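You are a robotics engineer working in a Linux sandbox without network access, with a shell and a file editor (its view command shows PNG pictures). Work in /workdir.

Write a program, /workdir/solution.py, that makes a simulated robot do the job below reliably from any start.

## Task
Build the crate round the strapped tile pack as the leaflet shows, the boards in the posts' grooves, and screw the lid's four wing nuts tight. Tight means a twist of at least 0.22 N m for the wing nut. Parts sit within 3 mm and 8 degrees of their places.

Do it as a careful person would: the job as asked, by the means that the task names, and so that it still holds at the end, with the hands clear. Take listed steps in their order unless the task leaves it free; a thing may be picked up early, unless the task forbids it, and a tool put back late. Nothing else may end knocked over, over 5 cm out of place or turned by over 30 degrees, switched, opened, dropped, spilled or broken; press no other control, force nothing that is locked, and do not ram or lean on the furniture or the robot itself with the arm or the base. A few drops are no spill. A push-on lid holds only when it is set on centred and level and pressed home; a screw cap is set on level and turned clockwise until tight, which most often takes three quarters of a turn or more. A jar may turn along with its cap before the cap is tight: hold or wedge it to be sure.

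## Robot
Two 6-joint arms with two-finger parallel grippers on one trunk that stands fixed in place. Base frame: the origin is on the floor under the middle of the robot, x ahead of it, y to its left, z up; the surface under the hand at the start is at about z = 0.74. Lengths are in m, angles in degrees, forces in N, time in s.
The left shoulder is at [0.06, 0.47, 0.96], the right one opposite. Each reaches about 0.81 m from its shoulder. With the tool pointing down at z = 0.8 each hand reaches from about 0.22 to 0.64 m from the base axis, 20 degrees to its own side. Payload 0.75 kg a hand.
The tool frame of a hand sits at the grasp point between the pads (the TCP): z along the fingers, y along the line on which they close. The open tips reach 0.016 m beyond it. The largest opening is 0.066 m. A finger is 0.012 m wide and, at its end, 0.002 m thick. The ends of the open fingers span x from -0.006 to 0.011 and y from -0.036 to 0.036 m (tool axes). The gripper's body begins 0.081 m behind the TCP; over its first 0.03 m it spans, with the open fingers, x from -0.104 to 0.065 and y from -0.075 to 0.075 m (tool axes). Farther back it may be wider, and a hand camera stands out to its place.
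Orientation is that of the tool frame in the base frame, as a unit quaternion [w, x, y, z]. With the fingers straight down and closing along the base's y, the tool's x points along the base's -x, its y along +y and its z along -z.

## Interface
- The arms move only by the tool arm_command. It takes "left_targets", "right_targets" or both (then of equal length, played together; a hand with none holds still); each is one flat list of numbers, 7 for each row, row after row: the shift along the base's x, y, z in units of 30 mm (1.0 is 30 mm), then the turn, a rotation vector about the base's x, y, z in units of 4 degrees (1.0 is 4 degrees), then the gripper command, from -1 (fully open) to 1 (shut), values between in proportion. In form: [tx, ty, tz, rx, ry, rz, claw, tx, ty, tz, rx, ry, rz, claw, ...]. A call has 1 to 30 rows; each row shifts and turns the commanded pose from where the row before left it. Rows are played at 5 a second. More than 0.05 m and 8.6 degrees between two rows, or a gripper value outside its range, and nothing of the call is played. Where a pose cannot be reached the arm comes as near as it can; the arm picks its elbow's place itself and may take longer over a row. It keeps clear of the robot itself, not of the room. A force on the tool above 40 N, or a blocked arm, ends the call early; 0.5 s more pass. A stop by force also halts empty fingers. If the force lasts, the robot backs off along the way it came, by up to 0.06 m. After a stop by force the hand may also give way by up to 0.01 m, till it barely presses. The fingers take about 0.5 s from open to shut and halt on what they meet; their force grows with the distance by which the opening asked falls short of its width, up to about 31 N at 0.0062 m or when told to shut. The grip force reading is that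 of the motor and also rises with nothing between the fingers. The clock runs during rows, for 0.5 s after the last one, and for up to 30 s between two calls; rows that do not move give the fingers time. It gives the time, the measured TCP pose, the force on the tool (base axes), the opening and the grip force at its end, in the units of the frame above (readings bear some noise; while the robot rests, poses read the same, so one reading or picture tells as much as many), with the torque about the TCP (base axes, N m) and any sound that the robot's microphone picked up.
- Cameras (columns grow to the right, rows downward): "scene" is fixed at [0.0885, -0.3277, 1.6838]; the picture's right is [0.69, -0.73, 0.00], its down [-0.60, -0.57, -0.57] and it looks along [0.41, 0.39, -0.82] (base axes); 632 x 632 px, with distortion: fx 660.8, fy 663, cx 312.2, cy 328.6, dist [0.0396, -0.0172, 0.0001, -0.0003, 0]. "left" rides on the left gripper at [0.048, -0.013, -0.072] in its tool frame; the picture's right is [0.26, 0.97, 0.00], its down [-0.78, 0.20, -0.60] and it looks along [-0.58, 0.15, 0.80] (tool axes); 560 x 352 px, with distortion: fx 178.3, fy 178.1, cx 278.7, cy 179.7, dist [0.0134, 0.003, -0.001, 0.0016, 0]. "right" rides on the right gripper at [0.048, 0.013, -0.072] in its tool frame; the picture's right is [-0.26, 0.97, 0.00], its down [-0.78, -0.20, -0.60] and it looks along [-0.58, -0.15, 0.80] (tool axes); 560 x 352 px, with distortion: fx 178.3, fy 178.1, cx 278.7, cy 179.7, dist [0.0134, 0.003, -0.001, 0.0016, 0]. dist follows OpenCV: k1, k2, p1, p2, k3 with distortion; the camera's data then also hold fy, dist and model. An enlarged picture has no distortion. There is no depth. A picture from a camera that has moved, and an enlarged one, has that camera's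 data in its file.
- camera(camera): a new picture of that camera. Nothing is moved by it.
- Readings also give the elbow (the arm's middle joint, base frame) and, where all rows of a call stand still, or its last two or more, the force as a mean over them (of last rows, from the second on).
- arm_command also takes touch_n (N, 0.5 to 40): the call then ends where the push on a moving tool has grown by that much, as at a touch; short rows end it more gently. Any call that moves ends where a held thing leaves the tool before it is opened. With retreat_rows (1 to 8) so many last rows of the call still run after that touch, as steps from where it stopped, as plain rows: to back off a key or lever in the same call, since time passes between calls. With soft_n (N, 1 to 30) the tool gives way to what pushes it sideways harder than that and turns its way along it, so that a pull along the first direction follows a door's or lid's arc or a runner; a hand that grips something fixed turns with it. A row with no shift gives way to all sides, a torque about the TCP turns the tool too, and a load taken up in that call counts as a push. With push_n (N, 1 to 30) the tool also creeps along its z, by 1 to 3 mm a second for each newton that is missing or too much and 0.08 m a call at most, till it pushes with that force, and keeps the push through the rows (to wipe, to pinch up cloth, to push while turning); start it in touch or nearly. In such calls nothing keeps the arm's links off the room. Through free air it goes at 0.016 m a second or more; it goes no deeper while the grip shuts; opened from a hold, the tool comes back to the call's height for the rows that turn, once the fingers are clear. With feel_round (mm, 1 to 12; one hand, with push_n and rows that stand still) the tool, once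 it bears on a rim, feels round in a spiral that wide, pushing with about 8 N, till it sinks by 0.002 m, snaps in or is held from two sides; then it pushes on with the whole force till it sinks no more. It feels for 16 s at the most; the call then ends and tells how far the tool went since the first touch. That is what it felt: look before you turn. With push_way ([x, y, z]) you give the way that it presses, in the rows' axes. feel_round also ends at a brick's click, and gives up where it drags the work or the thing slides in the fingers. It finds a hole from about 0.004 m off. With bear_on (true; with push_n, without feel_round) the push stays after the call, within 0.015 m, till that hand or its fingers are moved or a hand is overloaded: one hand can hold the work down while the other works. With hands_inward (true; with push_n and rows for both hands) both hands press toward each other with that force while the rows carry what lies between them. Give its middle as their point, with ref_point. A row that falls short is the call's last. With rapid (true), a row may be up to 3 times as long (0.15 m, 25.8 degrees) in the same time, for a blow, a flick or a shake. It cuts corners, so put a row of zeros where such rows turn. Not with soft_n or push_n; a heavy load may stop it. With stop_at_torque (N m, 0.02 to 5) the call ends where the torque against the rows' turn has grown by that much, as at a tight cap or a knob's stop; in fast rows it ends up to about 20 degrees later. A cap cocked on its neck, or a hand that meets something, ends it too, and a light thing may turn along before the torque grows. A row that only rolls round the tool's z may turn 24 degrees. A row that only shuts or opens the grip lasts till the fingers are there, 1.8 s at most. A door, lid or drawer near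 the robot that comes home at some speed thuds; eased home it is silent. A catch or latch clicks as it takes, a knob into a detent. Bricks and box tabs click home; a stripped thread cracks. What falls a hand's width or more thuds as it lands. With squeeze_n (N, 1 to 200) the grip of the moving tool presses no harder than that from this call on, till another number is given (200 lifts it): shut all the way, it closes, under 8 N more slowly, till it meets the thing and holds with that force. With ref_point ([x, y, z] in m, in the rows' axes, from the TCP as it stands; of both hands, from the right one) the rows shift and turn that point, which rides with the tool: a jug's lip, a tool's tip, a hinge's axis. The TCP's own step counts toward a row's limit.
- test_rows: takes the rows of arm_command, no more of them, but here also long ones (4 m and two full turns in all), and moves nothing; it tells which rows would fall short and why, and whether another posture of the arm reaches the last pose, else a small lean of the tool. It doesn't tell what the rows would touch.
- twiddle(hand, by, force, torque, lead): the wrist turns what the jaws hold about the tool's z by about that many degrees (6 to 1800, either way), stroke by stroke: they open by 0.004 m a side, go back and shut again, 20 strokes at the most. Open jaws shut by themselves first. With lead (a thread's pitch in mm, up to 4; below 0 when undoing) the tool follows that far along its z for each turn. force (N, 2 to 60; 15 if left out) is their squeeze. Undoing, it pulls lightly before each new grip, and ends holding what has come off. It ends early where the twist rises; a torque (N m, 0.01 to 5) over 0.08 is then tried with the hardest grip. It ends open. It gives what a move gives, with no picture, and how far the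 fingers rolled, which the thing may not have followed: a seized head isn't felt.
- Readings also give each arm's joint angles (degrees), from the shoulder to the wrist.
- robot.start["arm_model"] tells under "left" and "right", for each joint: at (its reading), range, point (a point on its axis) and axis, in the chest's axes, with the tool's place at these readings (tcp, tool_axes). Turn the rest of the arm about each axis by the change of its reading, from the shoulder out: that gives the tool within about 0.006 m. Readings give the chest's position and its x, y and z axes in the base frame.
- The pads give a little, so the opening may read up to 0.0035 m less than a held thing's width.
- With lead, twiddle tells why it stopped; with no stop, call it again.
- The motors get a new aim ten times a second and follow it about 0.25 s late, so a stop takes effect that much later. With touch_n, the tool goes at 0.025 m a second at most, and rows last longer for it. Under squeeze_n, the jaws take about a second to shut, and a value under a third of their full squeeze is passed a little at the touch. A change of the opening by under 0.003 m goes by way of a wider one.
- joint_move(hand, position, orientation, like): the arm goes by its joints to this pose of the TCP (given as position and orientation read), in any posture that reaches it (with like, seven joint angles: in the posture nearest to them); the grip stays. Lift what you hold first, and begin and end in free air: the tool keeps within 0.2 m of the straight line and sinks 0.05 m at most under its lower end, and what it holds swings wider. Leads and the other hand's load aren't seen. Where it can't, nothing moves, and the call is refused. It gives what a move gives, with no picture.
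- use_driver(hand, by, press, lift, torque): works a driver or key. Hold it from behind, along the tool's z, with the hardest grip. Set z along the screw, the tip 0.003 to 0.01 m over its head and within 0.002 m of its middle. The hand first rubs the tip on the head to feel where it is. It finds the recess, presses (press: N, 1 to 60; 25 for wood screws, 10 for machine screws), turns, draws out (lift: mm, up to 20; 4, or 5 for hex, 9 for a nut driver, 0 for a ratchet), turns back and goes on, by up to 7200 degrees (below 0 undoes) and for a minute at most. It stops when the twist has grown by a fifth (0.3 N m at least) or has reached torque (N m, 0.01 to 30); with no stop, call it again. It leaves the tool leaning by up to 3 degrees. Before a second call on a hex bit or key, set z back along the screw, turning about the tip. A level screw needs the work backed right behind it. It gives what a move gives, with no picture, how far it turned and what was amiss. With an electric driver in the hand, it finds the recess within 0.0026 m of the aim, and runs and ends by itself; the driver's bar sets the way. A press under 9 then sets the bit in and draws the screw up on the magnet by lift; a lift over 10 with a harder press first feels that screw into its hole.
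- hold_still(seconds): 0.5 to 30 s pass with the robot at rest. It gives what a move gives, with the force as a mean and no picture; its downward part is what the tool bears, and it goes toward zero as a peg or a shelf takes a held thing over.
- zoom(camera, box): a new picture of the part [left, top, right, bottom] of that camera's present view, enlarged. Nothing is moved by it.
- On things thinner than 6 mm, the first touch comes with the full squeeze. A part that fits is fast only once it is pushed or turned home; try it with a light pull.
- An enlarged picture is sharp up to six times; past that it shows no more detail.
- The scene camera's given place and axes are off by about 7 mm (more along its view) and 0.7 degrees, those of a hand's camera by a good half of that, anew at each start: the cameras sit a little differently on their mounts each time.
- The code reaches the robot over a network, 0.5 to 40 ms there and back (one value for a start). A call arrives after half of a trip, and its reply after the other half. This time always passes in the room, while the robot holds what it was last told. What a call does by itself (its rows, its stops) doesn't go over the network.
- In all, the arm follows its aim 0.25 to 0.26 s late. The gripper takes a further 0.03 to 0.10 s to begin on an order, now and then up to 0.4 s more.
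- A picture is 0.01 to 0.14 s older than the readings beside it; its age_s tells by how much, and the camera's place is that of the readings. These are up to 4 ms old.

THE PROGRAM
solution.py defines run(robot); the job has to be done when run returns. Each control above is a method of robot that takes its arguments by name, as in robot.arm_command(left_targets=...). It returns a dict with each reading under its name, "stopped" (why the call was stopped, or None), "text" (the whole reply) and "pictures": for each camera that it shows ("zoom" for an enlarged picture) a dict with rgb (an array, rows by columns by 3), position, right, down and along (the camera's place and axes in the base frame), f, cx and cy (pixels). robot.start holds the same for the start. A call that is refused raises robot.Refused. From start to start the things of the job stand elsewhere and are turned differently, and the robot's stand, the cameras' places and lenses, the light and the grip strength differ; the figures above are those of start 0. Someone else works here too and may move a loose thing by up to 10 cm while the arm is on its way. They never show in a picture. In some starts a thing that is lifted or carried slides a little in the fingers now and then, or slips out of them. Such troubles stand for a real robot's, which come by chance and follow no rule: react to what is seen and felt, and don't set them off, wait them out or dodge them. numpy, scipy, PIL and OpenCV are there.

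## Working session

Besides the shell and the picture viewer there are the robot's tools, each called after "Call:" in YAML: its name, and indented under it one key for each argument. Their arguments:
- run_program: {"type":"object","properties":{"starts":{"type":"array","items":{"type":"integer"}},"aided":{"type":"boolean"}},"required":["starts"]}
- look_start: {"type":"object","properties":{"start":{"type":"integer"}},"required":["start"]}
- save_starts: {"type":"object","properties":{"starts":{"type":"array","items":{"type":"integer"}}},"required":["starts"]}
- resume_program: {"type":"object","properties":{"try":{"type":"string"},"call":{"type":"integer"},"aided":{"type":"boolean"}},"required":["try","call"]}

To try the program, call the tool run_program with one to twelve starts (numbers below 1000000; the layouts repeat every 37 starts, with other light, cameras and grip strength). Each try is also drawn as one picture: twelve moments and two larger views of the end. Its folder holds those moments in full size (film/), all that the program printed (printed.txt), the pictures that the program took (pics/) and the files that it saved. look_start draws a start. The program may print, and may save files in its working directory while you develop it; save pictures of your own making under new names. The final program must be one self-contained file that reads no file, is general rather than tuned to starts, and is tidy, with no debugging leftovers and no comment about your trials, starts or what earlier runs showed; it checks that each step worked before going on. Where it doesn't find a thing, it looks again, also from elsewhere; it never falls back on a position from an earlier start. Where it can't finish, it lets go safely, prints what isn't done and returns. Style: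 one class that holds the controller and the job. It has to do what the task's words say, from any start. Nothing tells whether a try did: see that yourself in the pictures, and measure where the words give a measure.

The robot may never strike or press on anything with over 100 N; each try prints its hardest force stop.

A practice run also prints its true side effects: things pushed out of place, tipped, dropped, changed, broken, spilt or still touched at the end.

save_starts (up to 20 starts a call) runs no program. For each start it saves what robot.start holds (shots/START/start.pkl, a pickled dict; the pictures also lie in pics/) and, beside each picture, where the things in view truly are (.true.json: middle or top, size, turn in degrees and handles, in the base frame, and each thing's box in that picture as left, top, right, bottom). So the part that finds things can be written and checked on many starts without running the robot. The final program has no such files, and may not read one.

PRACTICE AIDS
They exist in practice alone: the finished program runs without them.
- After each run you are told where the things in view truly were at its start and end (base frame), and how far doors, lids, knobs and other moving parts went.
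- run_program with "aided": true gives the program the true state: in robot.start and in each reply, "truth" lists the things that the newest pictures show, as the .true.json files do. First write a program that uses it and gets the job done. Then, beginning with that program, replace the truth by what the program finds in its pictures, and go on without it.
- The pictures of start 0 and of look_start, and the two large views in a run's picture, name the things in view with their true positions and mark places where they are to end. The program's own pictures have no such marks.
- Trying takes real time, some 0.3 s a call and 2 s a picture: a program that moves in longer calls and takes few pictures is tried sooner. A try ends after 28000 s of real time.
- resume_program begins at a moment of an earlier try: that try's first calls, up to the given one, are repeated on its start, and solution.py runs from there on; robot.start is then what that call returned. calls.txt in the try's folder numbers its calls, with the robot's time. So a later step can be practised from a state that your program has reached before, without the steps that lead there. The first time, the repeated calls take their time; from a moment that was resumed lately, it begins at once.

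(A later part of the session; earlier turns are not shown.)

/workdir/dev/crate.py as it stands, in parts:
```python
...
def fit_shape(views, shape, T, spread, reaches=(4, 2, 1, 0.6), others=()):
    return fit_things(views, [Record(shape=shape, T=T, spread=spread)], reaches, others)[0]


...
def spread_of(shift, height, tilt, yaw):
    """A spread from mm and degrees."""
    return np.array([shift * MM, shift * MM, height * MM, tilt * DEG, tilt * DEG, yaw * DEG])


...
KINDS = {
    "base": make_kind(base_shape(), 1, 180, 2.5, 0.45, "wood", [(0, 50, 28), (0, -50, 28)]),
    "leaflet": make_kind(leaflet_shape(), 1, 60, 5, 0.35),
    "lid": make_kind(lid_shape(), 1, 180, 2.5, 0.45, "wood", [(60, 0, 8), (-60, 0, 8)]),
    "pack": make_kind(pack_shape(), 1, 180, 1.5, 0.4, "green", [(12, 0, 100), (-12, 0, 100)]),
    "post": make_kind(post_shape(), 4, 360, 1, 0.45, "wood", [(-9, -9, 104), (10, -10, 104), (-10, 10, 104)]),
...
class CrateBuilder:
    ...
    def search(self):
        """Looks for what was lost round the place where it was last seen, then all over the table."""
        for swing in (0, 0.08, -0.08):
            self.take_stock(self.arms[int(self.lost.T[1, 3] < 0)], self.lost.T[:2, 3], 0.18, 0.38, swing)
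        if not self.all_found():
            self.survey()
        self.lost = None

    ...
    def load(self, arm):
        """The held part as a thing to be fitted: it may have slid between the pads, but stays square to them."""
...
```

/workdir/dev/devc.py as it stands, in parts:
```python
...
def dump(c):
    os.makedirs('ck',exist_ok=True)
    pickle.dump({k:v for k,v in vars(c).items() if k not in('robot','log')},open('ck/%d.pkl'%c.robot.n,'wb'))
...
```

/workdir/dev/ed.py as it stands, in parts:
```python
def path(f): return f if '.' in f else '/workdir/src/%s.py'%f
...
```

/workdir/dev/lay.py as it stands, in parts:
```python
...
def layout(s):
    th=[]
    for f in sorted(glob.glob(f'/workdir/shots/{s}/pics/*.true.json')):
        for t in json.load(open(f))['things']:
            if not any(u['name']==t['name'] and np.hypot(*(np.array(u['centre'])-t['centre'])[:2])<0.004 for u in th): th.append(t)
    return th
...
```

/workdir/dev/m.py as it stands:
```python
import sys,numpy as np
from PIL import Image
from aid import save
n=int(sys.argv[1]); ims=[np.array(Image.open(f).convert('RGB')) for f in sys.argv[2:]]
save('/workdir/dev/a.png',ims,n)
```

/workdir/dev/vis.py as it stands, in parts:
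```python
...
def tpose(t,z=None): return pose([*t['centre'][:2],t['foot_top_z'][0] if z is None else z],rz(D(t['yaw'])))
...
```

```bash
cd /workdir/runs; for d in 044_start* 043_start*; do echo $d; python3 - $d <<'E'
import sys,re
L=[l for l in open(sys.argv[1]+'/log.txt')]
cur=[];hand=''
for l in L:
    if 'PLAN nut' in l: cur=[]; hand=l.split()[4]+' '+l.split('[')[1].split(']')[0]
    m=re.search(r'stroke \[(.*)\] q5 (-?\d+) twist (-?[\d.]+) gap ([\d.]+)',l)
    if m: cur.append((int(m[2]),float(m[3]),float(m[4])))
    if ' tight ' in l or 'does not get tight' in l:
        k=[i for i,c in enumerate(cur) if c[0]<140]
        k=k[0] if k else len(cur)
        print('  ',hand,'n',k,' '.join('%d:%.2f/%.1f'%c for c in cur[k:k+18]))
E
done
```

```text
044_start18
   right  75.  55. 140. n 10 57:0.03/26.2 58:0.25/26.4 58:0.55/26.5
   right  75. -55. 140. n 10 53:-0.02/27.1 53:0.30/27.1 54:0.41/27.4
   left -75.  55. 140. n 10 27:-0.01/26.8 28:0.27/26.7 30:0.32/26.8 31:0.36/27.0 33:0.38/27.1 35:0.42/27.5
   left -75. -55. 140. n 10 28:0.01/26.2 29:0.17/26.3 30:0.29/26.4 32:0.28/26.4 33:0.38/26.5
044_start19
   right  75.  55. 140. n 10 -4:0.00/26.0 -4:0.29/26.0 -2:0.37/26.4 0:0.38/26.4
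   right  75. -55. 140. n 10 -6:0.03/25.9 -5:0.03/26.1 -3:0.23/26.4 -2:0.35/26.6 0:0.05/26.5 2:0.18/26.5 3:0.23/26.9 5:0.23/27.1 7:0.33/27.2 9:0.28/27.6 10:0.37/27.7 12:0.31/27.8 14:0.34/28.2
   left -75. -55. 140. n 10 -6:-0.06/25.6 -5:0.19/26.1 -3:0.29/26.1 -2:0.26/26.1 0:0.36/26.2 2:0.36/26.3 3:0.36/26.4 5:0.41/26.2
   left -75.  55. 140. n 10 7:0.08/26.5 8:0.24/26.8 10:0.33/26.9 11:0.35/26.8 13:0.42/26.9
044_start21
   right -75. -55. 140. n 10 53:0.03/26.7 54:0.30/26.7 54:0.54/26.9
   right  75. -55. 140. n 10 -2:0.02/25.8 -1:0.16/25.9 0:0.27/26.5 1:0.40/26.7
044_start22
   right -75.  55. 140. n 10 53:0.05/27.4 53:0.31/27.3 54:0.57/27.3
   right -75. -55. 140. n 10 67:-0.01/26.4 68:0.07/25.9 70:0.07/26.2 71:0.13/26.3 72:0.40/26.6
   left  75. -55. 140. n 10 6:0.03/26.2 8:0.04/25.8 10:0.02/25.8 12:0.07/25.9 13:0.13/26.0 15:0.18/26.6 17:0.18/26.6 18:0.17/27.2 20:0.21/27.3 22:0.21/27.4 23:0.23/27.5 25:0.19/27.9 27:0.24/27.8 29:0.22/27.9 31:0.22/27.4 33:0.27/27.5 34:0.27/27.6 144:0.17/24.8
044_start23
044_start24
   right -75. -55. 140. n 10 33:0.08/26.5 33:0.30/26.5 35:0.41/26.7
   left  75. -55. 140. n 10 -11:-0.03/26.4 -10:0.28/26.3 -9:0.35/26.4 -7:0.38/26.4 -6:0.43/26.6
   left  75.  55. 140. n 10 7:-0.00/26.4 8:0.32/26.4 10:0.22/26.9 11:0.39/27.4 13:0.40/27.5
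   left -75.  55. 140. n 10 51:0.05/27.5 52:0.36/27.0 52:0.66/27.0
044_start27
   right -75. -55. 140. n 10 -4:0.05/26.6 -3:0.28/26.6 -1:0.35/26.6 0:0.32/26.8 2:0.39/26.9
   right  75. -55. 140. n 10 1:0.01/26.6 2:0.19/26.5 3:0.42/26.6
   right -75.  55. 140. n 10 1:0.01/25.8 2:0.20/26.3 4:0.31/27.1 5:0.39/27.1
   left  75.  55. 140. n 10 44:0.01/27.2 44:0.30/27.2 45:0.52/27.6
044_start28
   right -75.  55. 140. n 10 31:-0.01/25.8 31:0.26/25.8 33:0.35/26.3 34:0.41/26.3
   right -75. -55. 140. n 10 33:0.12/25.9 34:0.27/26.1 35:0.38/26.1 37:0.37/26.1 39:0.40/26.2
   left  75.  55. 140. n 10 -2:0.04/25.6 -1:0.36/25.7 0:0.36/26.0 2:0.44/26.0
   left  75. -55. 140. n 10 -7:-0.02/26.4 -7:0.27/26.3 -6:0.44/26.4
043_start1
   left  75.  55. 140. n 10 54:-0.04/34.6 54:0.55/34.2
   left  75.  55. 140. n 10 54:-0.04/34.6 54:0.55/34.2 -61:-0.04/24.0 -59:0.04/26.5 -56:0.09/26.5 -52:0.04/26.5 -50:0.11/26.5 -47:0.05/26.5 -44:0.02/26.5 -41:0.04/26.5 -38:0.07/26.5 -35:0.04/26.5 -32:0.00/26.5 -28:0.06/26.5 -26:0.05/26.5 144:0.08/25.8 145:0.02/26.4 144:0.06/26.5
   left  75.  55. 140. n 10 54:-0.04/34.6 54:0.55/34.2 -61:-0.04/24.0 -59:0.04/26.5 -56:0.09/26.5 -52:0.04/26.5 -50:0.11/26.5 -47:0.05/26.5 -44:0.02/26.5 -41:0.04/26.5 -38:0.07/26.5 -35:0.04/26.5 -32:0.00/26.5 -28:0.06/26.5 -26:0.05/26.5 144:0.08/25.8 145:0.02/26.4 144:0.06/26.5
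   left  75.  55. 140. n 10 54:-0.04/34.6 54:0.55/34.2 -61:-0.04/24.0 -59:0.04/26.5 -56:0.09/26.5 -52:0.04/26.5 -50:0.11/26.5 -47:0.05/26.5 -44:0.02/26.5 -41:0.04/26.5 -38:0.07/26.5 -35:0.04/26.5 -32:0.00/26.5 -28:0.06/26.5 -26:0.05/26.5 144:0.08/25.8 145:0.02/26.4 144:0.06/26.5
   left  75.  55. 140. n 10 54:-0.04/34.6 54:0.55/34.2 -61:-0.04/24.0 -59:0.04/26.5 -56:0.09/26.5 -52:0.04/26.5 -50:0.11/26.5 -47:0.05/26.5 -44:0.02/26.5 -41:0.04/26.5 -38:0.07/26.5 -35:0.04/26.5 -32:0.00/26.5 -28:0.06/26.5 -26:0.05/26.5 144:0.08/25.8 145:0.02/26.4 144:0.06/26.5
043_start11
   right  75.  55. 140. n 10 4:-0.04/25.8 6:0.02/25.8 9:0.05/25.8 12:0.05/25.8 15:0.03/25.8 18:0.02/25.9 21:0.14/26.4 23:0.40/26.9
   right  75. -55. 140. n 10 11:0.01/26.0 13:0.05/26.0 16:0.23/26.3 17:0.53/27.4
043_start13
   right  75. -55. 140. n 10 -3:0.01/25.9 -1:-0.01/25.9 3:0.04/25.9 5:0.25/26.4 6:0.61/27.0
   right -75. -55. 140. n 10 7:-0.05/26.1 9:0.08/26.1 12:0.05/26.1 15:0.06/26.2 17:0.39/26.7
   right -75. -55. 140. n 10 7:-0.05/26.1 9:0.08/26.1 12:0.05/26.1 15:0.06/26.2 17:0.39/26.7 23:-0.05/26.0 24:0.06/26.1 27:0.08/26.1 30:0.05/26.3 33:0.07/27.1 36:0.27/27.2 39:0.27/27.7 42:0.21/27.7 45:0.23/28.2 48:0.25/28.3 51:0.25/27.9 54:0.14/27.4 57:0.26/26.7
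   right -75. -55. 140. n 10 7:-0.05/26.1 9:0.08/26.1 12:0.05/26.1 15:0.06/26.2 17:0.39/26.7 23:-0.05/26.0 24:0.06/26.1 27:0.08/26.1 30:0.05/26.3 33:0.07/27.1 36:0.27/27.2 39:0.27/27.7 42:0.21/27.7 45:0.23/28.2 48:0.25/28.3 51:0.25/27.9 54:0.14/27.4 57:0.26/26.7
   right -75. -55. 140. n 10 7:-0.05/26.1 9:0.08/26.1 12:0.05/26.1 15:0.06/26.2 17:0.39/26.7 23:-0.05/26.0 24:0.06/26.1 27:0.08/26.1 30:0.05/26.3 33:0.07/27.1 36:0.27/27.2 39:0.27/27.7 42:0.21/27.7 45:0.23/28.2 48:0.25/28.3 51:0.25/27.9 54:0.14/27.4 57:0.26/26.7
   right -75. -55. 140. n 10 7:-0.05/26.1 9:0.08/26.1 12:0.05/26.1 15:0.06/26.2 17:0.39/26.7 23:-0.05/26.0 24:0.06/26.1 27:0.08/26.1 30:0.05/26.3 33:0.07/27.1 36:0.27/27.2 39:0.27/27.7 42:0.21/27.7 45:0.23/28.2 48:0.25/28.3 51:0.25/27.9 54:0.14/27.4 57:0.26/26.7
043_start26
   right -75. -55. 140. n 10 10:0.07/25.9 12:0.04/25.9 15:0.05/25.8 17:0.34/26.1 19:0.55/26.7
```

```bash
cd /workdir/runs/044_start23; grep -n "PLAN\|TROUBLE\|tight\|RELAY\|STATION" log.txt | cut -c1-200| tail -32; awk '$1>=860' log.txt | grep -v "  over" | cut -c1-200 | head -70
```

```text
37:172 219s STATION [359.8  86.9 -27.9] [319.8 126.9  -2.9] cost 3.0 [] [((0.075, 0.055), '0.0'), ((-0.075, -0.055), '0.3')] front 0.198
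51:193 252s PLAN pack left tilt 0 [ 0.  0. 28.] from [539.6 447.8] short 0 cost 2.5
84:245 313s PLAN post left tilt 0 [-75. -55.  28.] from [422.4 244.1] short 0 cost 1.6
112:287 368s PLAN post left tilt 0 [75. 55. 28.] from [224.5 298.2] short 0 cost 1.9
140:330 421s PLAN post left tilt 0 [-75.  55.  28.] from [496.7 290.9] short 0 cost 2.4
168:372 472s PLAN post left tilt 0 [ 75. -55.  28.] from [375.9 509.3] short 0 cost 2.6
197:416 537s PLAN short board left tilt 10 [75.  0. 28.] from [285.  -73.3] short 45 cost 5.9
231:468 610s RELAY short board right tilt 0 [ 286.7 -112.2] [298.   0.] cost 3.4
244:490 647s PLAN short board left tilt 0 [-75.   0.  28.] from [300.1   2.6] short 44 cost 3.5
278:547 724s PLAN long board left tilt 0 [  0. -55.  28.] from [393.7 363.3] short 0 cost 2.5
303:585 771s PLAN long board left tilt 0 [ 0. 55. 28.] from [353.8 374.1] short 0 cost 2.5
344:640 840s RELAY short board right tilt 0 [ 287.7 -154.2] [298.   0.] cost 1.2
355:660 875s PLAN short board left tilt 0 [75.  0. 80.] from [298.2   1.4] short 0 cost 1.3
383:705 938s RELAY short board right tilt 0 [ 289.1 -194.1] [298.   0.] cost 1.2
400:732 987s PLAN short board left tilt 0 [-75.   0.  80.] from [297.9   1.4] short 0 cost 1.3
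425:775 1047s PLAN long board left tilt 0 [  0. -55.  80.] from [432.  353.6] short 0 cost 2.5
447:812 1093s PLAN long board left tilt 0 [ 0. 55. 80.] from [315.6 383.1] short 0 cost 2.5
473:851 1142s RELAY lid right tilt 0 [ 458.2 -168.5] [448. -75.] cost 5.2
489:874 1177s PLAN lid left tilt 30 [  0.   0. 132.] from [449.9 -73.6] short 0 cost 5.6
498:887 1203s TROUBLE no free way for the left arm ['<lambda>', 'fill_seat', 'approach', 'travel']
502:897 1226s PLAN lid left tilt 0 [  0.   0. 132.] from [623.9 399.7] short 0 cost 2.9
539:957 1298s RELAY nut right tilt 0 [ 429.3 -330.4] [348. -25.] cost 1.9
545:964 1311s TROUBLE the nut is not where it was ['<lambda>', 'fill_seat', 'within_grasp', 'relay', 'pick', 'grasp', 'refit', 'lose']
547:967 1314s RELAY nut right tilt 0 [ 428.3 -330.9] [348. -25.] cost 1.9
549:969 1318s TROUBLE the nut is not where it was ['<lambda>', 'fill_seat', 'within_grasp', 'relay', 'pick', 'grasp', 'refit', 'lose']
551:972 1321s RELAY nut right tilt 0 [ 428.5 -330.4] [348. -25.] cost 1.9
556:978 1329s TROUBLE the nut is not where it was ['<lambda>', 'fill_seat', 'within_grasp', 'relay', 'pick', 'grasp', 'refit', 'lose']
558:981 1332s RELAY nut right tilt 0 [ 428.4 -330.8] [348. -25.] cost 1.9
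560:983 1336s TROUBLE the nut is not where it was ['<lambda>', 'fill_seat', 'within_grasp', 'relay', 'pick', 'grasp', 'refit', 'lose']
562:986 1338s RELAY nut right tilt 0 [ 429.1 -331.1] [348. -25.] cost 1.9
564:988 1342s TROUBLE the nut is not where it was ['<lambda>', 'fill_seat', 'within_grasp', 'relay', 'pick', 'grasp', 'refit', 'lose']
860 1157s refit lid [-0.2 -0.1  0.1][ 0.3 -0.   0.1] 0.52/0.32/211
861 1159s grasp [ 0.5  1.2 -1.2]
862 1160s shut 21.1
864 1162s grip right [ 0.3 -0.2  0.5][-0.1  0.1 -0.1] 0.51/0.35/135
866 1166s grip right [-0.  -0.3  0.1][-0.1  0.2 -0.1] 0.50/0.30/133
874 1177s refit lid [0.3 0.2 0.5][ 0.2  0.1 -0.1] 0.57/0.38/191
874 1177s PLAN lid left tilt 30 [  0.   0. 132.] from [449.9 -73.6] short 0 cost 5.6
877 1188s refit lid [-1.5  0.5 -0.1][ 0.2 -0.2 -0.4] 0.49/0.16/241
882 1194s refit lid [-0.2  0.  -0.1][ 0.1 -0.2  0.1] 0.51/0.16/216
883 1196s grasp [-2.7  1.1 -1.7]
884 1197s shut 21.3
886 1198s grip left [ 1.4 -0.2 -0.3][-0.1  0.3 -0. ] 0.62/0.30/125
887 1203s TROUBLE no free way for the left arm ['<lambda>', 'fill_seat', 'approach', 'travel']
891 1219s grip left [ 0.  -0.2  0. ][-0.1 -0.  -0.1] 0.60/0.30/125
897 1226s refit lid [-1.1  0.1  0.7][-0.  0. -0.] 0.54/0.13/235
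897 1226s PLAN lid left tilt 0 [  0.   0. 132.] from [623.9 399.7] short 0 cost 2.9
899 1230s refit lid [-0.8  0.3 -0.1][-0.3 -0.2  0.1] 0.63/0.42/217
903 1234s refit lid [-0.4  0.3 -1.8][-0.2 -0.   0. ] 0.61/0.39/207
904 1236s grasp [-0.6 -0.2 -1.7]
905 1237s shut 21.3
907 1239s grip left [ 1.1 -0.1  2.2][-0.1 -0.1 -0.1] 0.58/0.34/139
910 1250s grip left [-0.  -0.1  0.2][-0.  0. -0.] 0.60/0.35/139
914 1250s measure [-0.2 -1.  -0.7][-0.4 -0.1  0.1] 0.30/1657 | [ 0.  -0.1 -0. ][ 0.  0. -0.] 0.70/1072 cam [ 0.5 -0.1  0.3][0.  0.1 0. ]
914 1250s align [[-3.  -2.2 18.7] [-3.  -2.8 17.5] [-2.5 -2.8 18. ] [-2.5 -2.2 19.2]]
919 1259s grip left [-0.1 -0.1 -0.1][-0.   0.1 -0. ] 0.59/0.32/139
923 1259s measure [ 0.  -1.5 -1. ][-0.4 -0.1  0.1] 0.29/1456 | [-0.  -0.1  0. ][ 0.  0. -0.] 0.69/1161 cam [-0.1 -0.5  0.6][0.  0.2 0. ]
923 1259s align [[ 0.4 -0.2  4.2] [ 0.4 -0.1  4.1] [ 0.3 -0.1  4.5] [ 0.3 -0.2  4.6]]
925 1263s grip left [-0.2  0.4  0.2][ 0.4  0.6 -0.1] 0.56/0.34/141
929 1263s measure [ 0.1 -2.4 -0.8][-0.8 -0.1  0.1] 0.31/1366 | [ 0.   0.3 -0. ][ 0.6 -0.  -0.1] 0.70/1155 cam [1.2 1.5 0.7][ 0.3 -0.   0. ]
929 1263s align [[ 1.1 -0.1  1.2] [ 1.1  0.1  0.8] [ 1.   0.1  1.8] [ 1.  -0.1  2.2]]
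938 1279s grip left [-0.   0.3  0. ][ 0.4  0.  -0.1] 0.54/0.35/141
942 1279s measure [ 0.3 -2.4 -0.6][-0.7 -0.1  0.1] 0.29/1469 | [ 0.   0.3 -0. ][ 0.6 -0.  -0.1] 0.69/1150 cam [0.8 1.5 0.7][ 0.3 -0.   0.1]
942 1279s align [[0.4 0.5 6.2] [0.4 0.9 5.7] [0.1 0.9 5.5] [0.1 0.5 5.9]]
945 1291s grip left [-0.1  0.4  0. ][ 0.5  0.4 -0.1] 0.56/0.36/141
949 1291s measure [ 0.4 -0.4 -1.4][-0.9 -0.2 -0. ] 0.40/1014 | [ 0.   0.3 -0. ][ 0.6  0.  -0.1] 0.69/1175 cam [1.2 1.2 0.9][ 0.3 -0.1 -0. ]
949 1291s align [[ 0.5 -1.2 -6.3] [ 0.5 -1.  -7.4] [ 0.4 -1.  -7. ] [ 0.4 -1.2 -5.9]]
950 1295s down [ 0.4 -1.6  3.3]
957 1298s measure [ 0.1  0.2 -0.4][-0.3 -0.   0.1] 0.42/1050 | [0.1 0.6 0.6][-0.1 -0.   0.1] 0.63/1330 cam [0.8 0.5 0.6][0.1 0.1 0. ]
957 1298s seated [ 0.1 -0.2  1. ][ 0.2 -0.   0. ] 0.63
957 1298s RELAY nut right tilt 0 [ 429.3 -330.4] [348. -25.] cost 1.9
959 1305s refit nut [ 0.1 -0.8 -0.3][ 0.1  0.  -0.9] 0.24/0.17/141
964 1311s refit nut [-0.6 -0.2 -0.2][ 0.1 -0.  -0.2] 0.19/0.12/141
964 1311s TROUBLE the nut is not where it was ['<lambda>', 'fill_seat', 'within_grasp', 'relay', 'pick', 'grasp', 'refit', 'lose']
967 1314s stock nut [ 428.3 -330.9  -70. ] wide 0.39/0.31 close 0.45/0.31 n 0.84
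967 1314s RELAY nut right tilt 0 [ 428.3 -330.9] [348. -25.] cost 1.9
969 1318s refit nut [-0.2  0.2  0.1][0.  0.  0.1] 0.21/0.16/144
969 1318s TROUBLE the nut is not where it was ['<lambda>', 'fill_seat', 'within_grasp', 'relay', 'pick', 'grasp', 'refit', 'lose']
972 1321s stock nut [ 428.5 -330.4  -70.2] wide 0.38/0.33 close 0.46/0.36 n 0.86
972 1321s RELAY nut right tilt 0 [ 428.5 -330.4] [348. -25.] cost 1.9
974 1324s refit nut [-0.1 -0.3  0.1][0.  0.  0.6] 0.26/0.20/144
978 1329s refit nut [ 0.  -0.3 -0.1][ 0.1 -0.1 -0.6] 0.20/0.13/141
978 1329s TROUBLE the nut is not where it was ['<lambda>', 'fill_seat', 'within_grasp', 'relay', 'pick', 'grasp', 'refit', 'lose']
981 1332s stock nut [ 428.4 -330.8  -70. ] wide 0.38/0.33 close 0.44/0.33 n 0.86
981 1332s RELAY nut right tilt 0 [ 428.4 -330.8] [348. -25.] cost 1.9
983 1336s refit nut [-0.5 -0.3  0.2][0.  0.  0.2] 0.23/0.18/144
983 1336s TROUBLE the nut is not where it was ['<lambda>', 'fill_seat', 'within_grasp', 'relay', 'pick', 'grasp', 'refit', 'lose']
986 1338s stock nut [ 429.1 -331.1  -69.9] wide 0.40/0.34 close 0.45/0.34 n 0.86
986 1338s RELAY nut right tilt 0 [ 429.1 -331.1] [348. -25.] cost 1.9
988 1342s refit nut [-1.2 -0.5  0.2][0.1 0.  0.2] 0.23/0.16/143
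988 1342s TROUBLE the nut is not where it was ['<lambda>', 'fill_seat', 'within_grasp', 'relay', 'pick', 'grasp', 'refit', 'lose']
990 1350s seated 14 cpu 151
```

```bash
cd /workdir/runs/044_start23/dbg; ls | tail -12; cd /workdir/dev; python3 m.py 2 ../runs/044_start23/dbg/0959_refit.jpg ../runs/044_start23/dbg/0964_refit.jpg ../runs/044_start23/dbg/0929_measure.jpg ../runs/044_start22/dbg/1003_refit.jpg; cat exp.py | head -60; cat t_rod.py
```

```text
0938_grip.jpg
0942_measure.jpg
0945_grip.jpg
0949_measure.jpg
0957_measure.jpg
0959_refit.jpg
0964_refit.jpg
0969_refit.jpg
0974_refit.jpg
0978_refit.jpg
0983_refit.jpg
0988_refit.jpg
from aid import *
NAMES={'crate base':'base','strapped tile pack':'pack','grooved post':'post','long side board':'long board','short side board':'short board','crate lid':'lid','wing nut':'nut'}
def report(c,truth):
    for t in truth:
        k=NAMES[t['name']]; T=tpose(t); c2=[p.T for p in c.loose if p.kind==k] if k!='base' else [c.base.T]
        if not c2: print(k,'NONE'); continue
        P=min(c2,key=lambda P:apart(P,T)[0]); e=(P-T)[:2,3]/MM; a=wrapped(yaw_of(P)-yaw_of(T),KINDS[k].period)/DEG
        if np.hypot(*e)>9 or abs(a)>3 or k=='base': print(k,'err',e,'%.1f'%a)
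    print('missing',{k:c.missing(k) for k in HOLDS if c.missing(k)},'fixtures',len(c.fixtures),'least',{k:round(float(min([p.score for p in c.loose if p.kind==k],default=0)),2) for k in HOLDS})
from devc import *
import glob
posts=[Record(shape=KINDS['post'].shape,seat=s.poses[0]) for s in STEPS[1][1]]
lid=Record(shape=KINDS['lid'].shape,seat=STEPS[4][1][0].poses[0])
def rodshape():
    return make_shape(circle(0,0,151,3,24),[solid(-2.6,2.6,-2.6,2.6,140,150.9)],1,[(0,0,140,149.5,3.7)])
ROD=rodshape()
for f in sorted(glob.glob('../runs/043_start*/ms/*.pkl'),key=lambda f:(f.split('/')[2],int(f.split('/')[-1][:-4]))):
    d=pickle.load(open(f,'rb')); th=d['things']
    if th[1].shape.high[2]>0.021: continue
    views=[fat(v) for v in d['views']]; start=th[0].T
    R=(4,2,1,0.6,0.4)
    base,fit=fit_things(views,th,R,d['others'])
    p=apply(inverse(base.T),fit.T[:3,3]); c=min(CORNERS,key=lambda c:np.hypot(*(p[:2]/MM-c))); c=np.array([*c,0])*MM
    o=[f[12:].replace('/ms/',' '),'z %.1f'%(p[2]/MM),'rigid',f1((p-c)[:2]/MM)]
    shape=CrateBuilder.crate_shape(posts)
    b,fi,l=fit_things(views,[Record(shape=shape,T=start,spread=th[0].spread),th[1],*built_on(start,[lid])],R,d['others'])
    o+=['| sep',f1((apply(inverse(b.T),fi.T[:3,3])-c)[:2]/MM),'lid',f1(pose_change(inverse(b.T@lid.seat)@l.T)[[0,1,2,5]]/[MM,MM,MM,DEG])]
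    r=fit_shape(b.views,ROD,b.T@pose(c),spread_of(1,0.3,0.1,0.1),(1.5,0.8,0.4),[fi,l])
    o+=['| rod',f1(apply(inverse(r.T),fi.T[:3,3])[:2]/MM),'%.2f/%d'%(r.score,r.count)]
    print(*o)
```

View /workdir/dev/a.png

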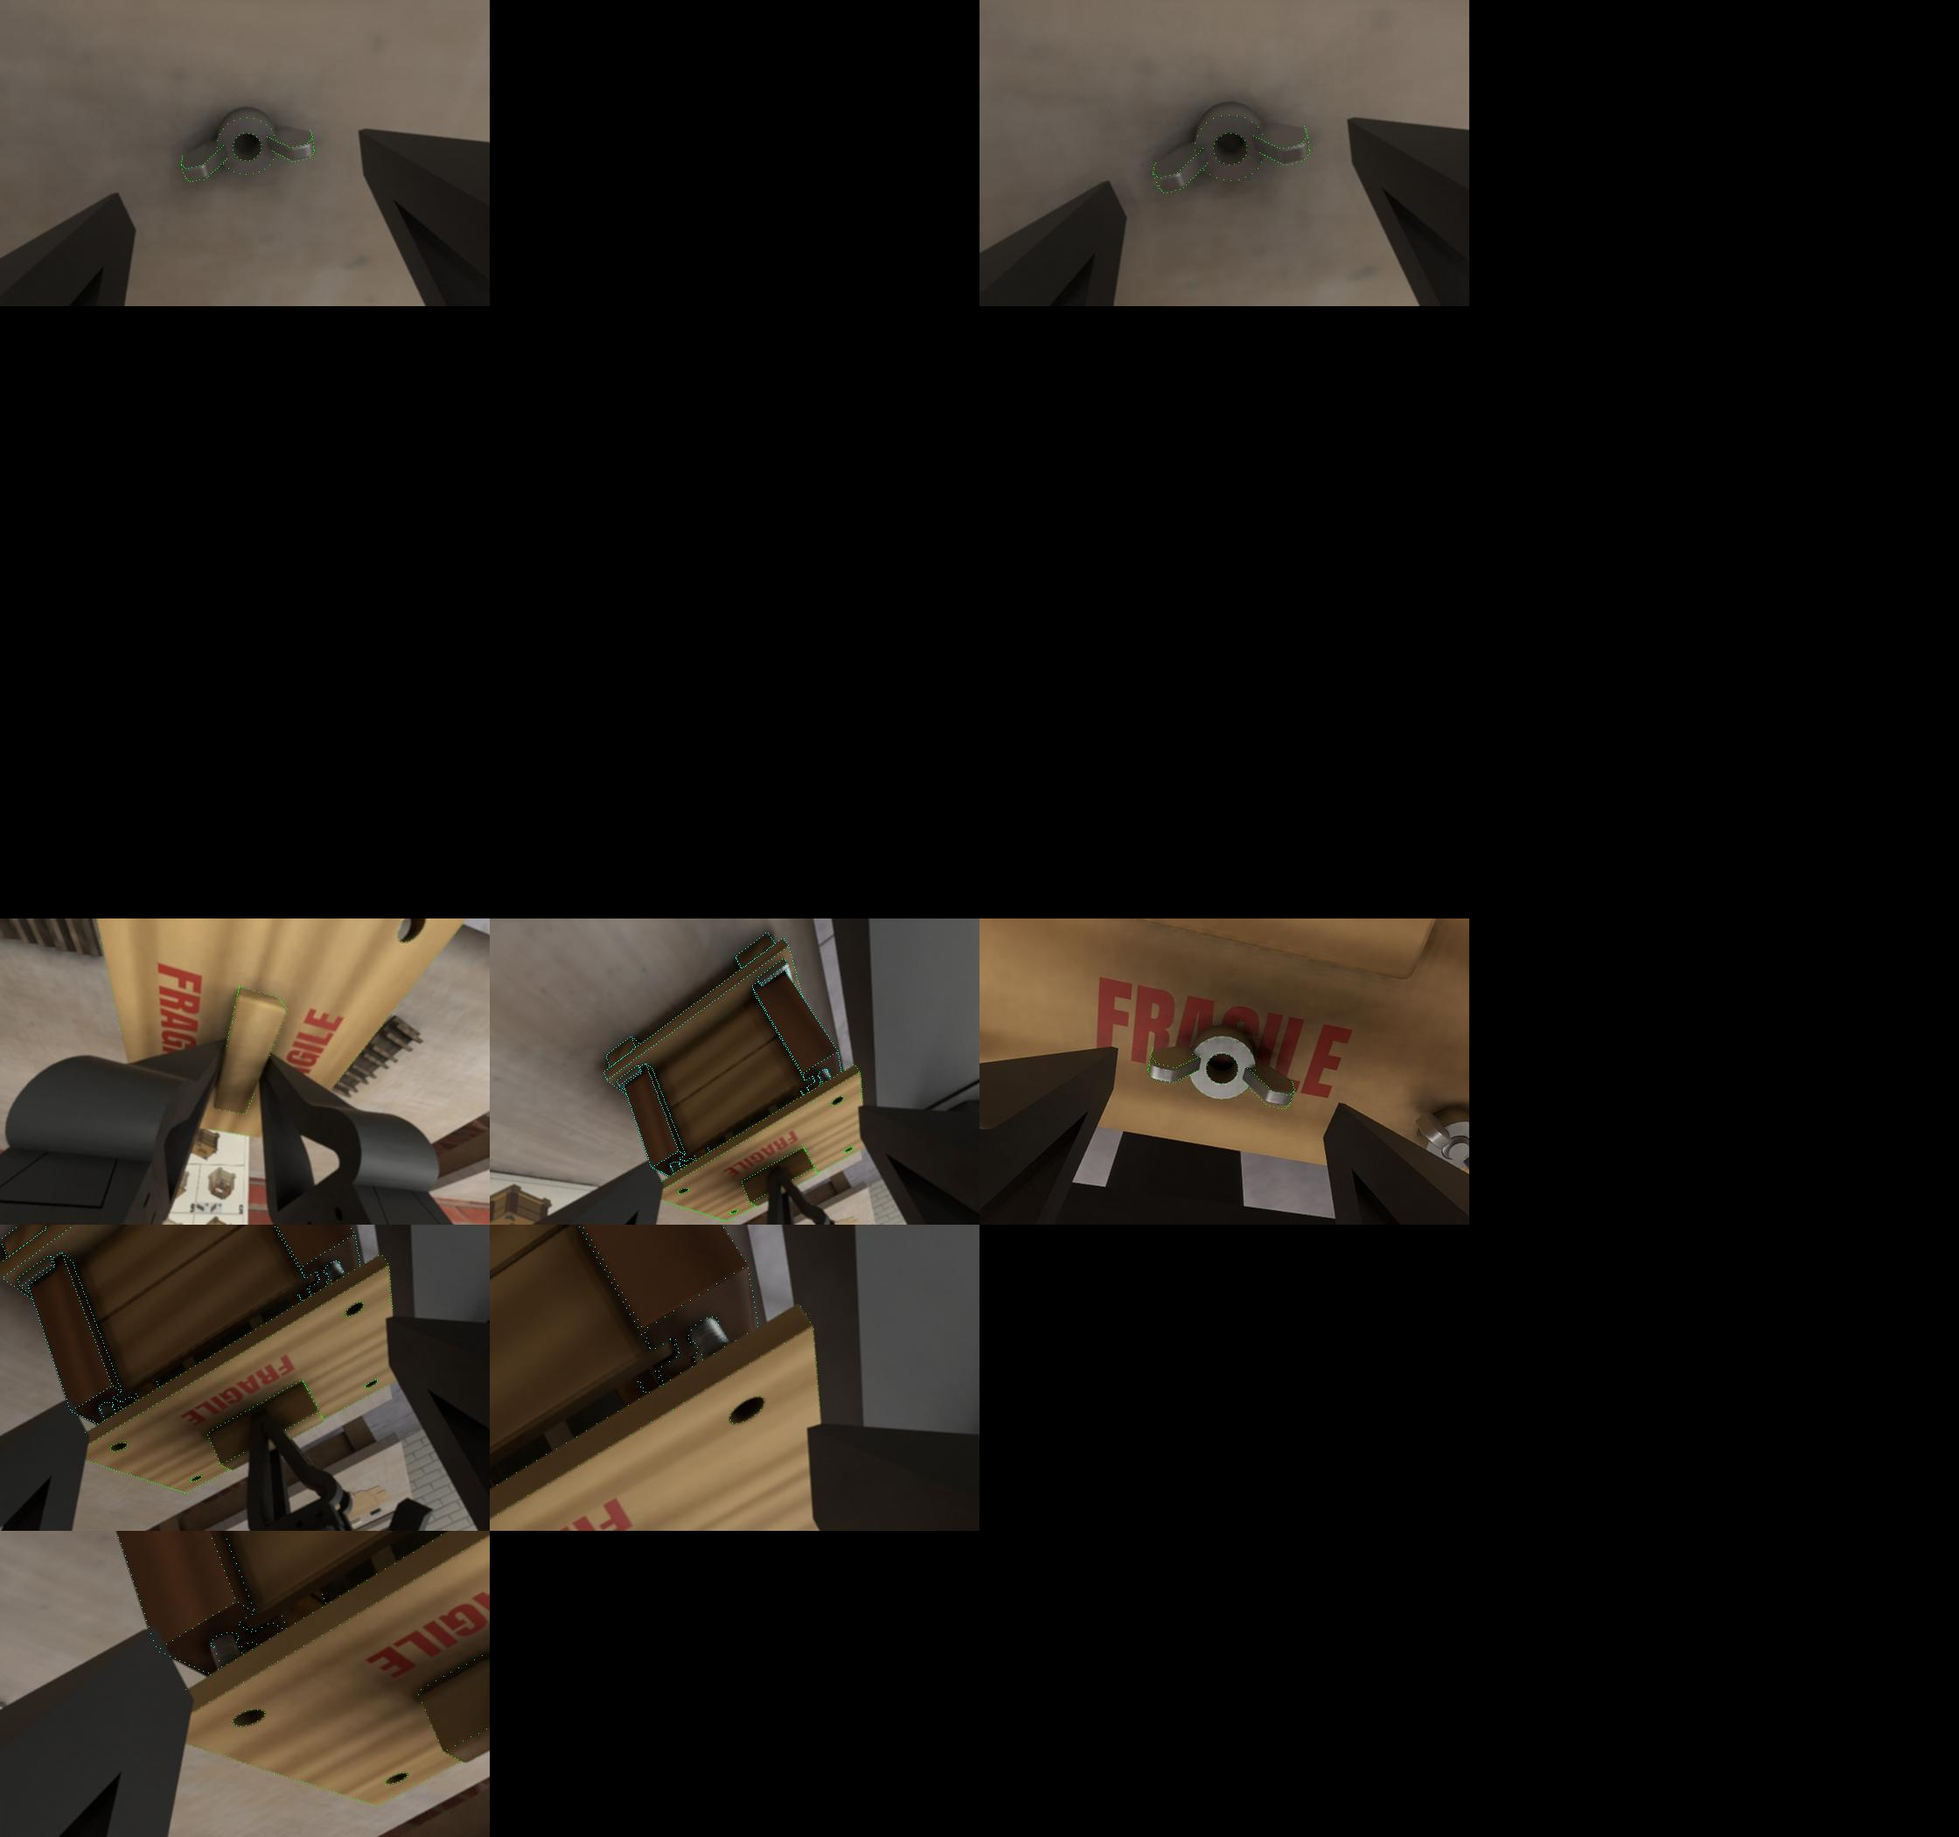

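```bash
cd /workdir/dev; cat t_st.py; cat aid.py; ls ../runs/*/st | wc -l; ls -d ../runs/*/st | wc -l; du -sh ../runs; df -h /workdir | tail -1
```

```text
import sys,glob; from devc import *
from lay import layout
import lay
class Fake:
    Refused=ValueError
    def __init__(s): s.start=pickle.load(open('/workdir/shots/0/start.pkl','rb'))
def make(s):
    c=Dev(Counting(Fake()))
    for t in layout(s):
        k=NAMES.get(t['name'])
        if k=='base': c.base.T=levelled(tpose(t))
        elif k:
            c.loose.append(Record(kind=k,shape=KINDS[k].shape,T=levelled(tpose(t),KINDS[k].foot)))
            if KINDS[k].foot: c.fixtures.append(Record(shape=RACK,T=levelled(tpose(t))))
    c.front=min(apply(t.T,t.shape.corners)[:,0].min() for t in [c.base,*c.loose])-0.025
    if s==36: c.front=0.33
    return c
def mapim(c,paths=(),S=380):
    im=np.full((300,500,3),255,np.uint8); P=lambda p:(int(280-p[1]*S),int(330-p[0]*S))
    for h in SHOULDER: cv2.circle(im,P(SHOULDER[h]),int(0.562*S),(180,180,255),1)
    def box(t,col,w=1): cv2.polylines(im,[np.array([P(p) for p in apply(t.T,t.shape.corners)[[0,2,6,4]]])],True,col,w)
    for t in c.things(): box(t,(0,0,0))
    for T in paths: box(Record(shape=BASE,T=T),(255,150,0))
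    if len(paths): box(Record(shape=BASE,T=paths[-1]),(255,0,0),2)
    cv2.line(im,P((c.front,1)),P((c.front,-1)),(0,200,0)); cv2.rectangle(im,(0,0),(499,299),(0,0,0))
    return im
if __name__=='__main__':
    ims=[]
    for s in map(int,sys.argv[1:]):
        c=make(s); t=time.time(); ways=c.ways_to_station(); t1=time.time()-t
        for k,way in enumerate(ways[::10]):
            pins=len(way.path)>1 and c.pinches_for(way.path)
            if pins is not None: break
        if not ways: print(s,'NONE'); ims.append(mapim(c)); continue
        print(s,len(ways),k,'%.1fs %.1fs'%(t1,time.time()-t-t1),*[f1([*T[:2,3]/MM,yaw_of(T)/DEG]) for T in (way.path[0],way.path[-1])],'cost %.1f'%way.cost,len(way.hits),pins and ['%.1f'%p.cost for p in pins])
        ims.append(label(mapim(c,way.path[::4]+way.path[-1:]),str(s)))
    save('a.png',ims,4)
import pickle,time,numpy as np,cv2
from crate import *
from PIL import Image
np.set_printoptions(precision=2,suppress=True,linewidth=200)
def tpose(t): return pose([*t['centre'][:2],t['foot_top_z'][0]],turn_z(t['yaw']*DEG))
def draw(view,shape,T,img=None,col=(0,255,0),others=(),scale=1):
    im=cv2.resize(view.rgb,None,fx=scale,fy=scale,interpolation=cv2.INTER_CUBIC) if img is None else img
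    for u in seen_edges(view,shape,T,others).uv: cv2.circle(im,tuple(np.round((u+.5)*scale-.5).astype(int).tolist()),0 if scale<2 else 1,col,-1)
    return im
def save(name,ims,n):
    h=max(i.shape[0] for i in ims); w=max(i.shape[1] for i in ims)
    o=np.zeros((h*((len(ims)+n-1)//n),w*n,3),np.uint8)
    for k,i in enumerate(ims): o[h*(k//n):h*(k//n)+i.shape[0],w*(k%n):w*(k%n)+i.shape[1]]=i
    Image.fromarray(o).save(name)
def label(im,t):
    cv2.putText(im,t,(4,16),0,0.5,(0,0,0),3); cv2.putText(im,t,(4,16),0,0.5,(255,255,0),1); return im
def slim(v): return Record(**{k:x for k,x in vars(v).items() if k not in('lab','gx','gy')})
def fat(s):
    v=make_view(dict(rgb=s.rgb,f=s.focal,cx=s.middle[0],cy=s.middle[1]),s.camera); vars(v).update(vars(s)); return v
def rect(view,T,u0,u1,v0,v1,s=4,grid=10,ax=(0,1),at=0):
    """plane of frame T spanned by axes ax, third coordinate = at (mm)"""
    U,V=np.meshgrid(np.arange(u0,u1,1/s),np.arange(v1,v0,-1/s)); P=np.full(U.shape+(3,),float(at)); P[...,ax[0]]=U; P[...,ax[1]]=V
    uv=pixels(view,apply(inverse(view.camera)@T,P*MM)).astype(np.float32)
    im=cv2.remap(view.rgb,uv,None,cv2.INTER_CUBIC)
    if grid:
        for u in range(int(np.ceil(u0/grid))*grid,int(u1),grid):
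            for v in range(int(np.ceil(v0/grid))*grid,int(v1),grid):
                cv2.circle(im,(int((u-u0)*s),int((v1-v)*s)),2 if u==0 or v==0 else 1,(0,255,0) if u%50 and v%50 else (0,255,255),-1)
            if u%(2*grid)==0: cv2.putText(im,str(u),(int((u-u0)*s)-8,12),0,0.35,(255,255,0))
        for v in range(int(np.ceil(v0/grid))*grid,int(v1),grid):
            if v%(2*grid)==0: cv2.putText(im,str(v),(0,int((v1-v)*s)+4),0,0.35,(255,255,0))
    return im
SHAPES={k:v.shape for k,v in KINDS.items()}; SHAPES['rack']=RACK
1086
26
8.3G	../runs
/dev/vda        252G  9.9G   72G  13% /
```

```bash
cd /workdir/dev; cat > t_ad.py <<'E'
import sys,glob; from devc import *
import crate
from lay import layout
def edge_peaks(view, seen, reach):
    steps = np.arange(-reach - 1, reach + 2)
    grid = (seen.uv[:, None] + seen.normals[:, None] * steps[None, :, None]).astype(np.float32)
    gx, gy = (cv2.remap(g, grid, None, cv2.INTER_LINEAR) for g in (view.gx, view.gy))
    nx, ny = seen.normals[:, 0, None, None], seen.normals[:, 1, None, None]
    across, along = np.linalg.norm(gx * nx + gy * ny, axis=2), np.linalg.norm(gy * nx - gx * ny, axis=2)
    before, here, after = across[:, :-2], across[:, 1:-1], across[:, 2:]
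    peak = (here >= before) & (here > after)
    offsets = steps[1:-1] + np.where(peak, 0.5 * (before - after) / np.minimum(before - 2 * here + after, -1e-6), 0)
    strength = np.maximum(here - 1.5 * along[:, 1:-1], 0) * peak
    return offsets, strength ** 2 / (strength ** 2 + view.faint**2)
crate.edge_peaks=edge_peaks
R=[]
for f in sorted(glob.glob('../runs/*/st/*.pkl')):
    s=int(f.split('start')[1].split('/')[0]); d=pickle.load(open(f,'rb')); k=d['name']
    L=[tpose(t) for t in layout(s) if NAMES.get(t['name'])==k]
    e=min([np.linalg.norm((T-d['T'])[:2,3]) for T in L],default=1)
    v=fat(d['close']); g=np.sqrt((v.gx**2+v.gy**2).sum(2)); med=np.median(g); o=[]
    for t in (2,1):
        v.faint=t; fit=fit_shape([v],KINDS[k].shape,d['T'],spread_of(2,1,0.5,2),(1,0.5),d['others']); o+=[fit.score,fit.weakest]
    R.append((f,k,e,med,*o,int(os.path.basename(f)[:-4])))
pickle.dump(R,open('ad.pkl','wb'))
E
time python3 t_ad.py; python3 - <<'E'
import pickle,numpy as np
np.set_printoptions(precision=2,suppress=True,linewidth=200)
R=pickle.load(open('/workdir/dev/ad.pkl','rb'))
print('med',np.percentile([r[3] for r in R],[0,5,25,50,75,95,100]))
for k in sorted({r[1] for r in R}):
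    T=np.array([r[3:8] for r in R if r[1]==k and r[2]<0.016]); F=np.array([r[3:8] for r in R if r[1]==k and r[2]>=0.016 and r[8]<125])
    print(k,len(T),len(F))
    for c in (1,3):
        print('  T',np.percentile(T[:,c],[0,5,25,50]),'F',np.percentile(F[:,c],[50,75,90,100]) if len(F) else '')
E
```

```text
med [0.29 0.31 0.34 0.4  0.45 0.53 0.7 ]
lid 27 8
  T [0.66 0.7  0.73 0.8 ] F [0.28 0.38 0.46 0.53]
  T [0.72 0.76 0.8  0.85] F [0.3  0.41 0.5  0.57]
long board 144 41
  T [0.19 0.37 0.42 0.45] F [0.22 0.3  0.37 0.44]
  T [0.28 0.46 0.5  0.55] F [0.27 0.36 0.41 0.52]
nut 23 275
  T [0.21 0.32 0.37 0.45] F [0.26 0.39 0.48 0.94]
  T [0.29 0.42 0.46 0.52] F [0.29 0.45 0.55 0.98]
pack 27 2
  T [0.61 0.63 0.65 0.69] F [0.23 0.24 0.25 0.25]
  T [0.7  0.7  0.72 0.74] F [0.25 0.27 0.27 0.28]
post 108 15
  T [0.58 0.62 0.69 0.75] F [0.31 0.36 0.39 0.42]
  T [0.69 0.71 0.78 0.83] F [0.34 0.4  0.45 0.46]
short board 81 185
  T [0.24 0.4  0.45 0.48] F [0.23 0.32 0.39 0.62]
  T [0.27 0.44 0.51 0.53] F [0.27 0.38 0.48 0.68]
real	0m42.693s
user	0m24.730s
sys	0m3.707s
```

```bash
cd /workdir/runs; python3 - <<'E'
import re,glob,numpy as np
np.set_printoptions(precision=2,suppress=True,linewidth=200)
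R={}
for f in sorted(glob.glob('04*/log.txt')):
    L=open(f).read().split('\n')
    for i,l in enumerate(L):
        m=re.search(r'refit ([a-z ]+) \[(.*?)\]\[(.*?)\] ([\d.]+)/([\d.]+)/(\d+)',l)
        if m:
            R.setdefault(m[1],[]).append(float(m[4]))
            if 'not where' in L[i+1] and 'start23' not in f:
                st=[x for x in L[i+2:i+8] if 'stock '+m[1] in x]; pl=[x for x in L[:i] if 'PLAN' in x or 'RELAY' in x]
                print(f[:12],l,'|',pl[-1].split('[',1)[1][:45] if pl else '','|',st[0].split('stock')[1][:32] if st else '')
for k,v in R.items(): print(k,len(v),np.percentile(v,[0,1,5,25,50]))
S={}
for f in sorted(glob.glob('04[1-4]*/log.txt')):
    k=''
    for l in open(f):
        if 'PLAN' in l: k=l.split('PLAN ')[1].split(' left')[0].split(' right')[0]
        m=re.search(r'measure .*? ([\d.]+)/(\d+) \| .*? ([\d.]+)/(\d+)',l)
        if m: S.setdefault(k,[]).append((float(m[1]),float(m[3])))
for k,v in S.items(): print(k,len(v),np.percentile(v,[0,1,5,25,50],axis=0).T.ravel())
E
grep -h TROUBLE 04[1-4]*/log.txt | cut -d' ' -f4- | cut -d'[' -f1 | sort | uniq -c | sort -rn
```

```text
042_start17/ 367 509s refit post [ 0.7 -2.9  0.1][ 1.3 -1.5  6.4] 0.34/0.04/444 | 344.  398.5] [244. -50.] cost 3.9 |  post [343.2 399.7 125.5] wide 0
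042_start17/ 398 560s refit post [-0.5 -0.6 -0.1][ 0.1  0.1 88.9] 0.02/0.00/150 | 343.2 399.7] [244. -50.] cost 3.9 |  post [235.2 -43.1  94.3] wide 0
042_start26/ 691 830s refit short board [-0.3 -2.   0. ][-0.  -0.   1.1] 0.03/0.02/241 | 75.  0. 80.] from [719.1 647.7] short 0 cost  |  short board [814.6 639.9 -87.8]
042_start26/ 1077 1392s refit nut [-0.1  0.5 -0. ][ 0.  -0.  -0.1] 0.17/0.00/9 | -75. -55. 140.] from [ 301.4 -384.7] short 0  |  nut [ 300.5 -386.3  -15.6] wide
042_start7/l 743 948s refit short board [-1.5  2.4  0.2][ 0.3 -0.  -3.8] 0.14/0.01/196 | -75.   0.  80.] from [520.2 125.3] short 0 co | 
042_start9/l 713 889s refit long board [-1.2 -1.5  0.4][0.1 0.1 2. ] 0.22/0.00/272 |   0. -55.  80.] from [488.9 233.6] short 0 co |  long board [341.4 106.3  -5.7] 
043_start13/ 442 622s refit lid [ 0.6 -0.4  0.3][-0.3  0.1 -0. ] 0.30/0.00/221 |   0.   0. 132.] from [ 486.3 -164.8] short 0  |  lid [ 484.5 -194.9   85. ] wide
044_start24/ 902 1204s refit lid [ 0.6 -0.4  0.8][ 0.3 -0.1  1.6] 0.07/0.00/215 |   0.   0. 132.] from [ 523.3 -140.2] short 0  |  lid [549.6 -96.6 -90.9] wide 0.
044_start27/ 1113 1568s refit nut [1.1 3.7 0.1][ 0.  -0.   0.6] 0.01/0.00/112 |  650.1 -361.6] [249.5  -1.1] cost 4.3 |  nut [ 699.3 -212.     1.9] wide
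pack 48 [0.4  0.44 0.51 0.58 0.62]
lid 48 [0.07 0.18 0.5  0.6  0.63]
post 279 [0.02 0.57 0.62 0.68 0.74]
short board 204 [0.03 0.33 0.39 0.45 0.48]
long board 131 [0.22 0.34 0.38 0.45 0.47]
nut 177 [0.01 0.19 0.26 0.36 0.43]
base 109 [0.25 0.26 0.44 0.62 0.67]
 33 [0.35 0.36 0.38 0.5  0.55 0.47 0.48 0.52 0.57 0.59]
pack 95 [0.49 0.52 0.54 0.62 0.64 0.31 0.52 0.55 0.6  0.64]
post 357 [0.49 0.5  0.53 0.6  0.63 0.14 0.49 0.57 0.63 0.67]
short board 274 [0.09 0.35 0.43 0.49 0.54 0.31 0.33 0.39 0.44 0.47]
long board 324 [0.22 0.33 0.41 0.47 0.53 0.13 0.3  0.4  0.47 0.5 ]
lid 103 [0.29 0.29 0.37 0.42 0.46 0.63 0.63 0.64 0.7  0.73]
nut 287 [0.04 0.08 0.41 0.47 0.5  0.01 0.13 0.36 0.45 0.48]
     16 there is no room to put the nut down 
     14 the crate is not to be seen 
     13 the crate is not where it was 
      8 it found no way there; nothing moved 
      7 the nut is not where it was 
      7 the nut has slid in the fingers 
      7 the left arm was stopped on its way 
      6 the nut does not get tight 
      5 there is no way to bring the nut into reach 
      5 the nut does not go in 
      4 not all parts are to be seen: long board 
      3 the right arm was stopped on its way 
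      3 the nut is not down on the lid 
      3 the left arm met something 
      3 the left arm has met something 
      2 the short board is not where it was 
      2 the post is not where it was 
      2 the long board has slid in the fingers 
      2 the lid is not where it was 
      1 the short board has slid in the fingers 
      1 the right arm met something 
      1 the post sticks on its way down 
      1 the post has slid in the fingers 
      1 the pack has slipped out of the fingers 
      1 the pack has slid in the fingers 
      1 the long board is not where it was 
      1 the lid has slipped out of the fingers 
      1 no free way for the right arm 
      1 no free way for the left arm 
```

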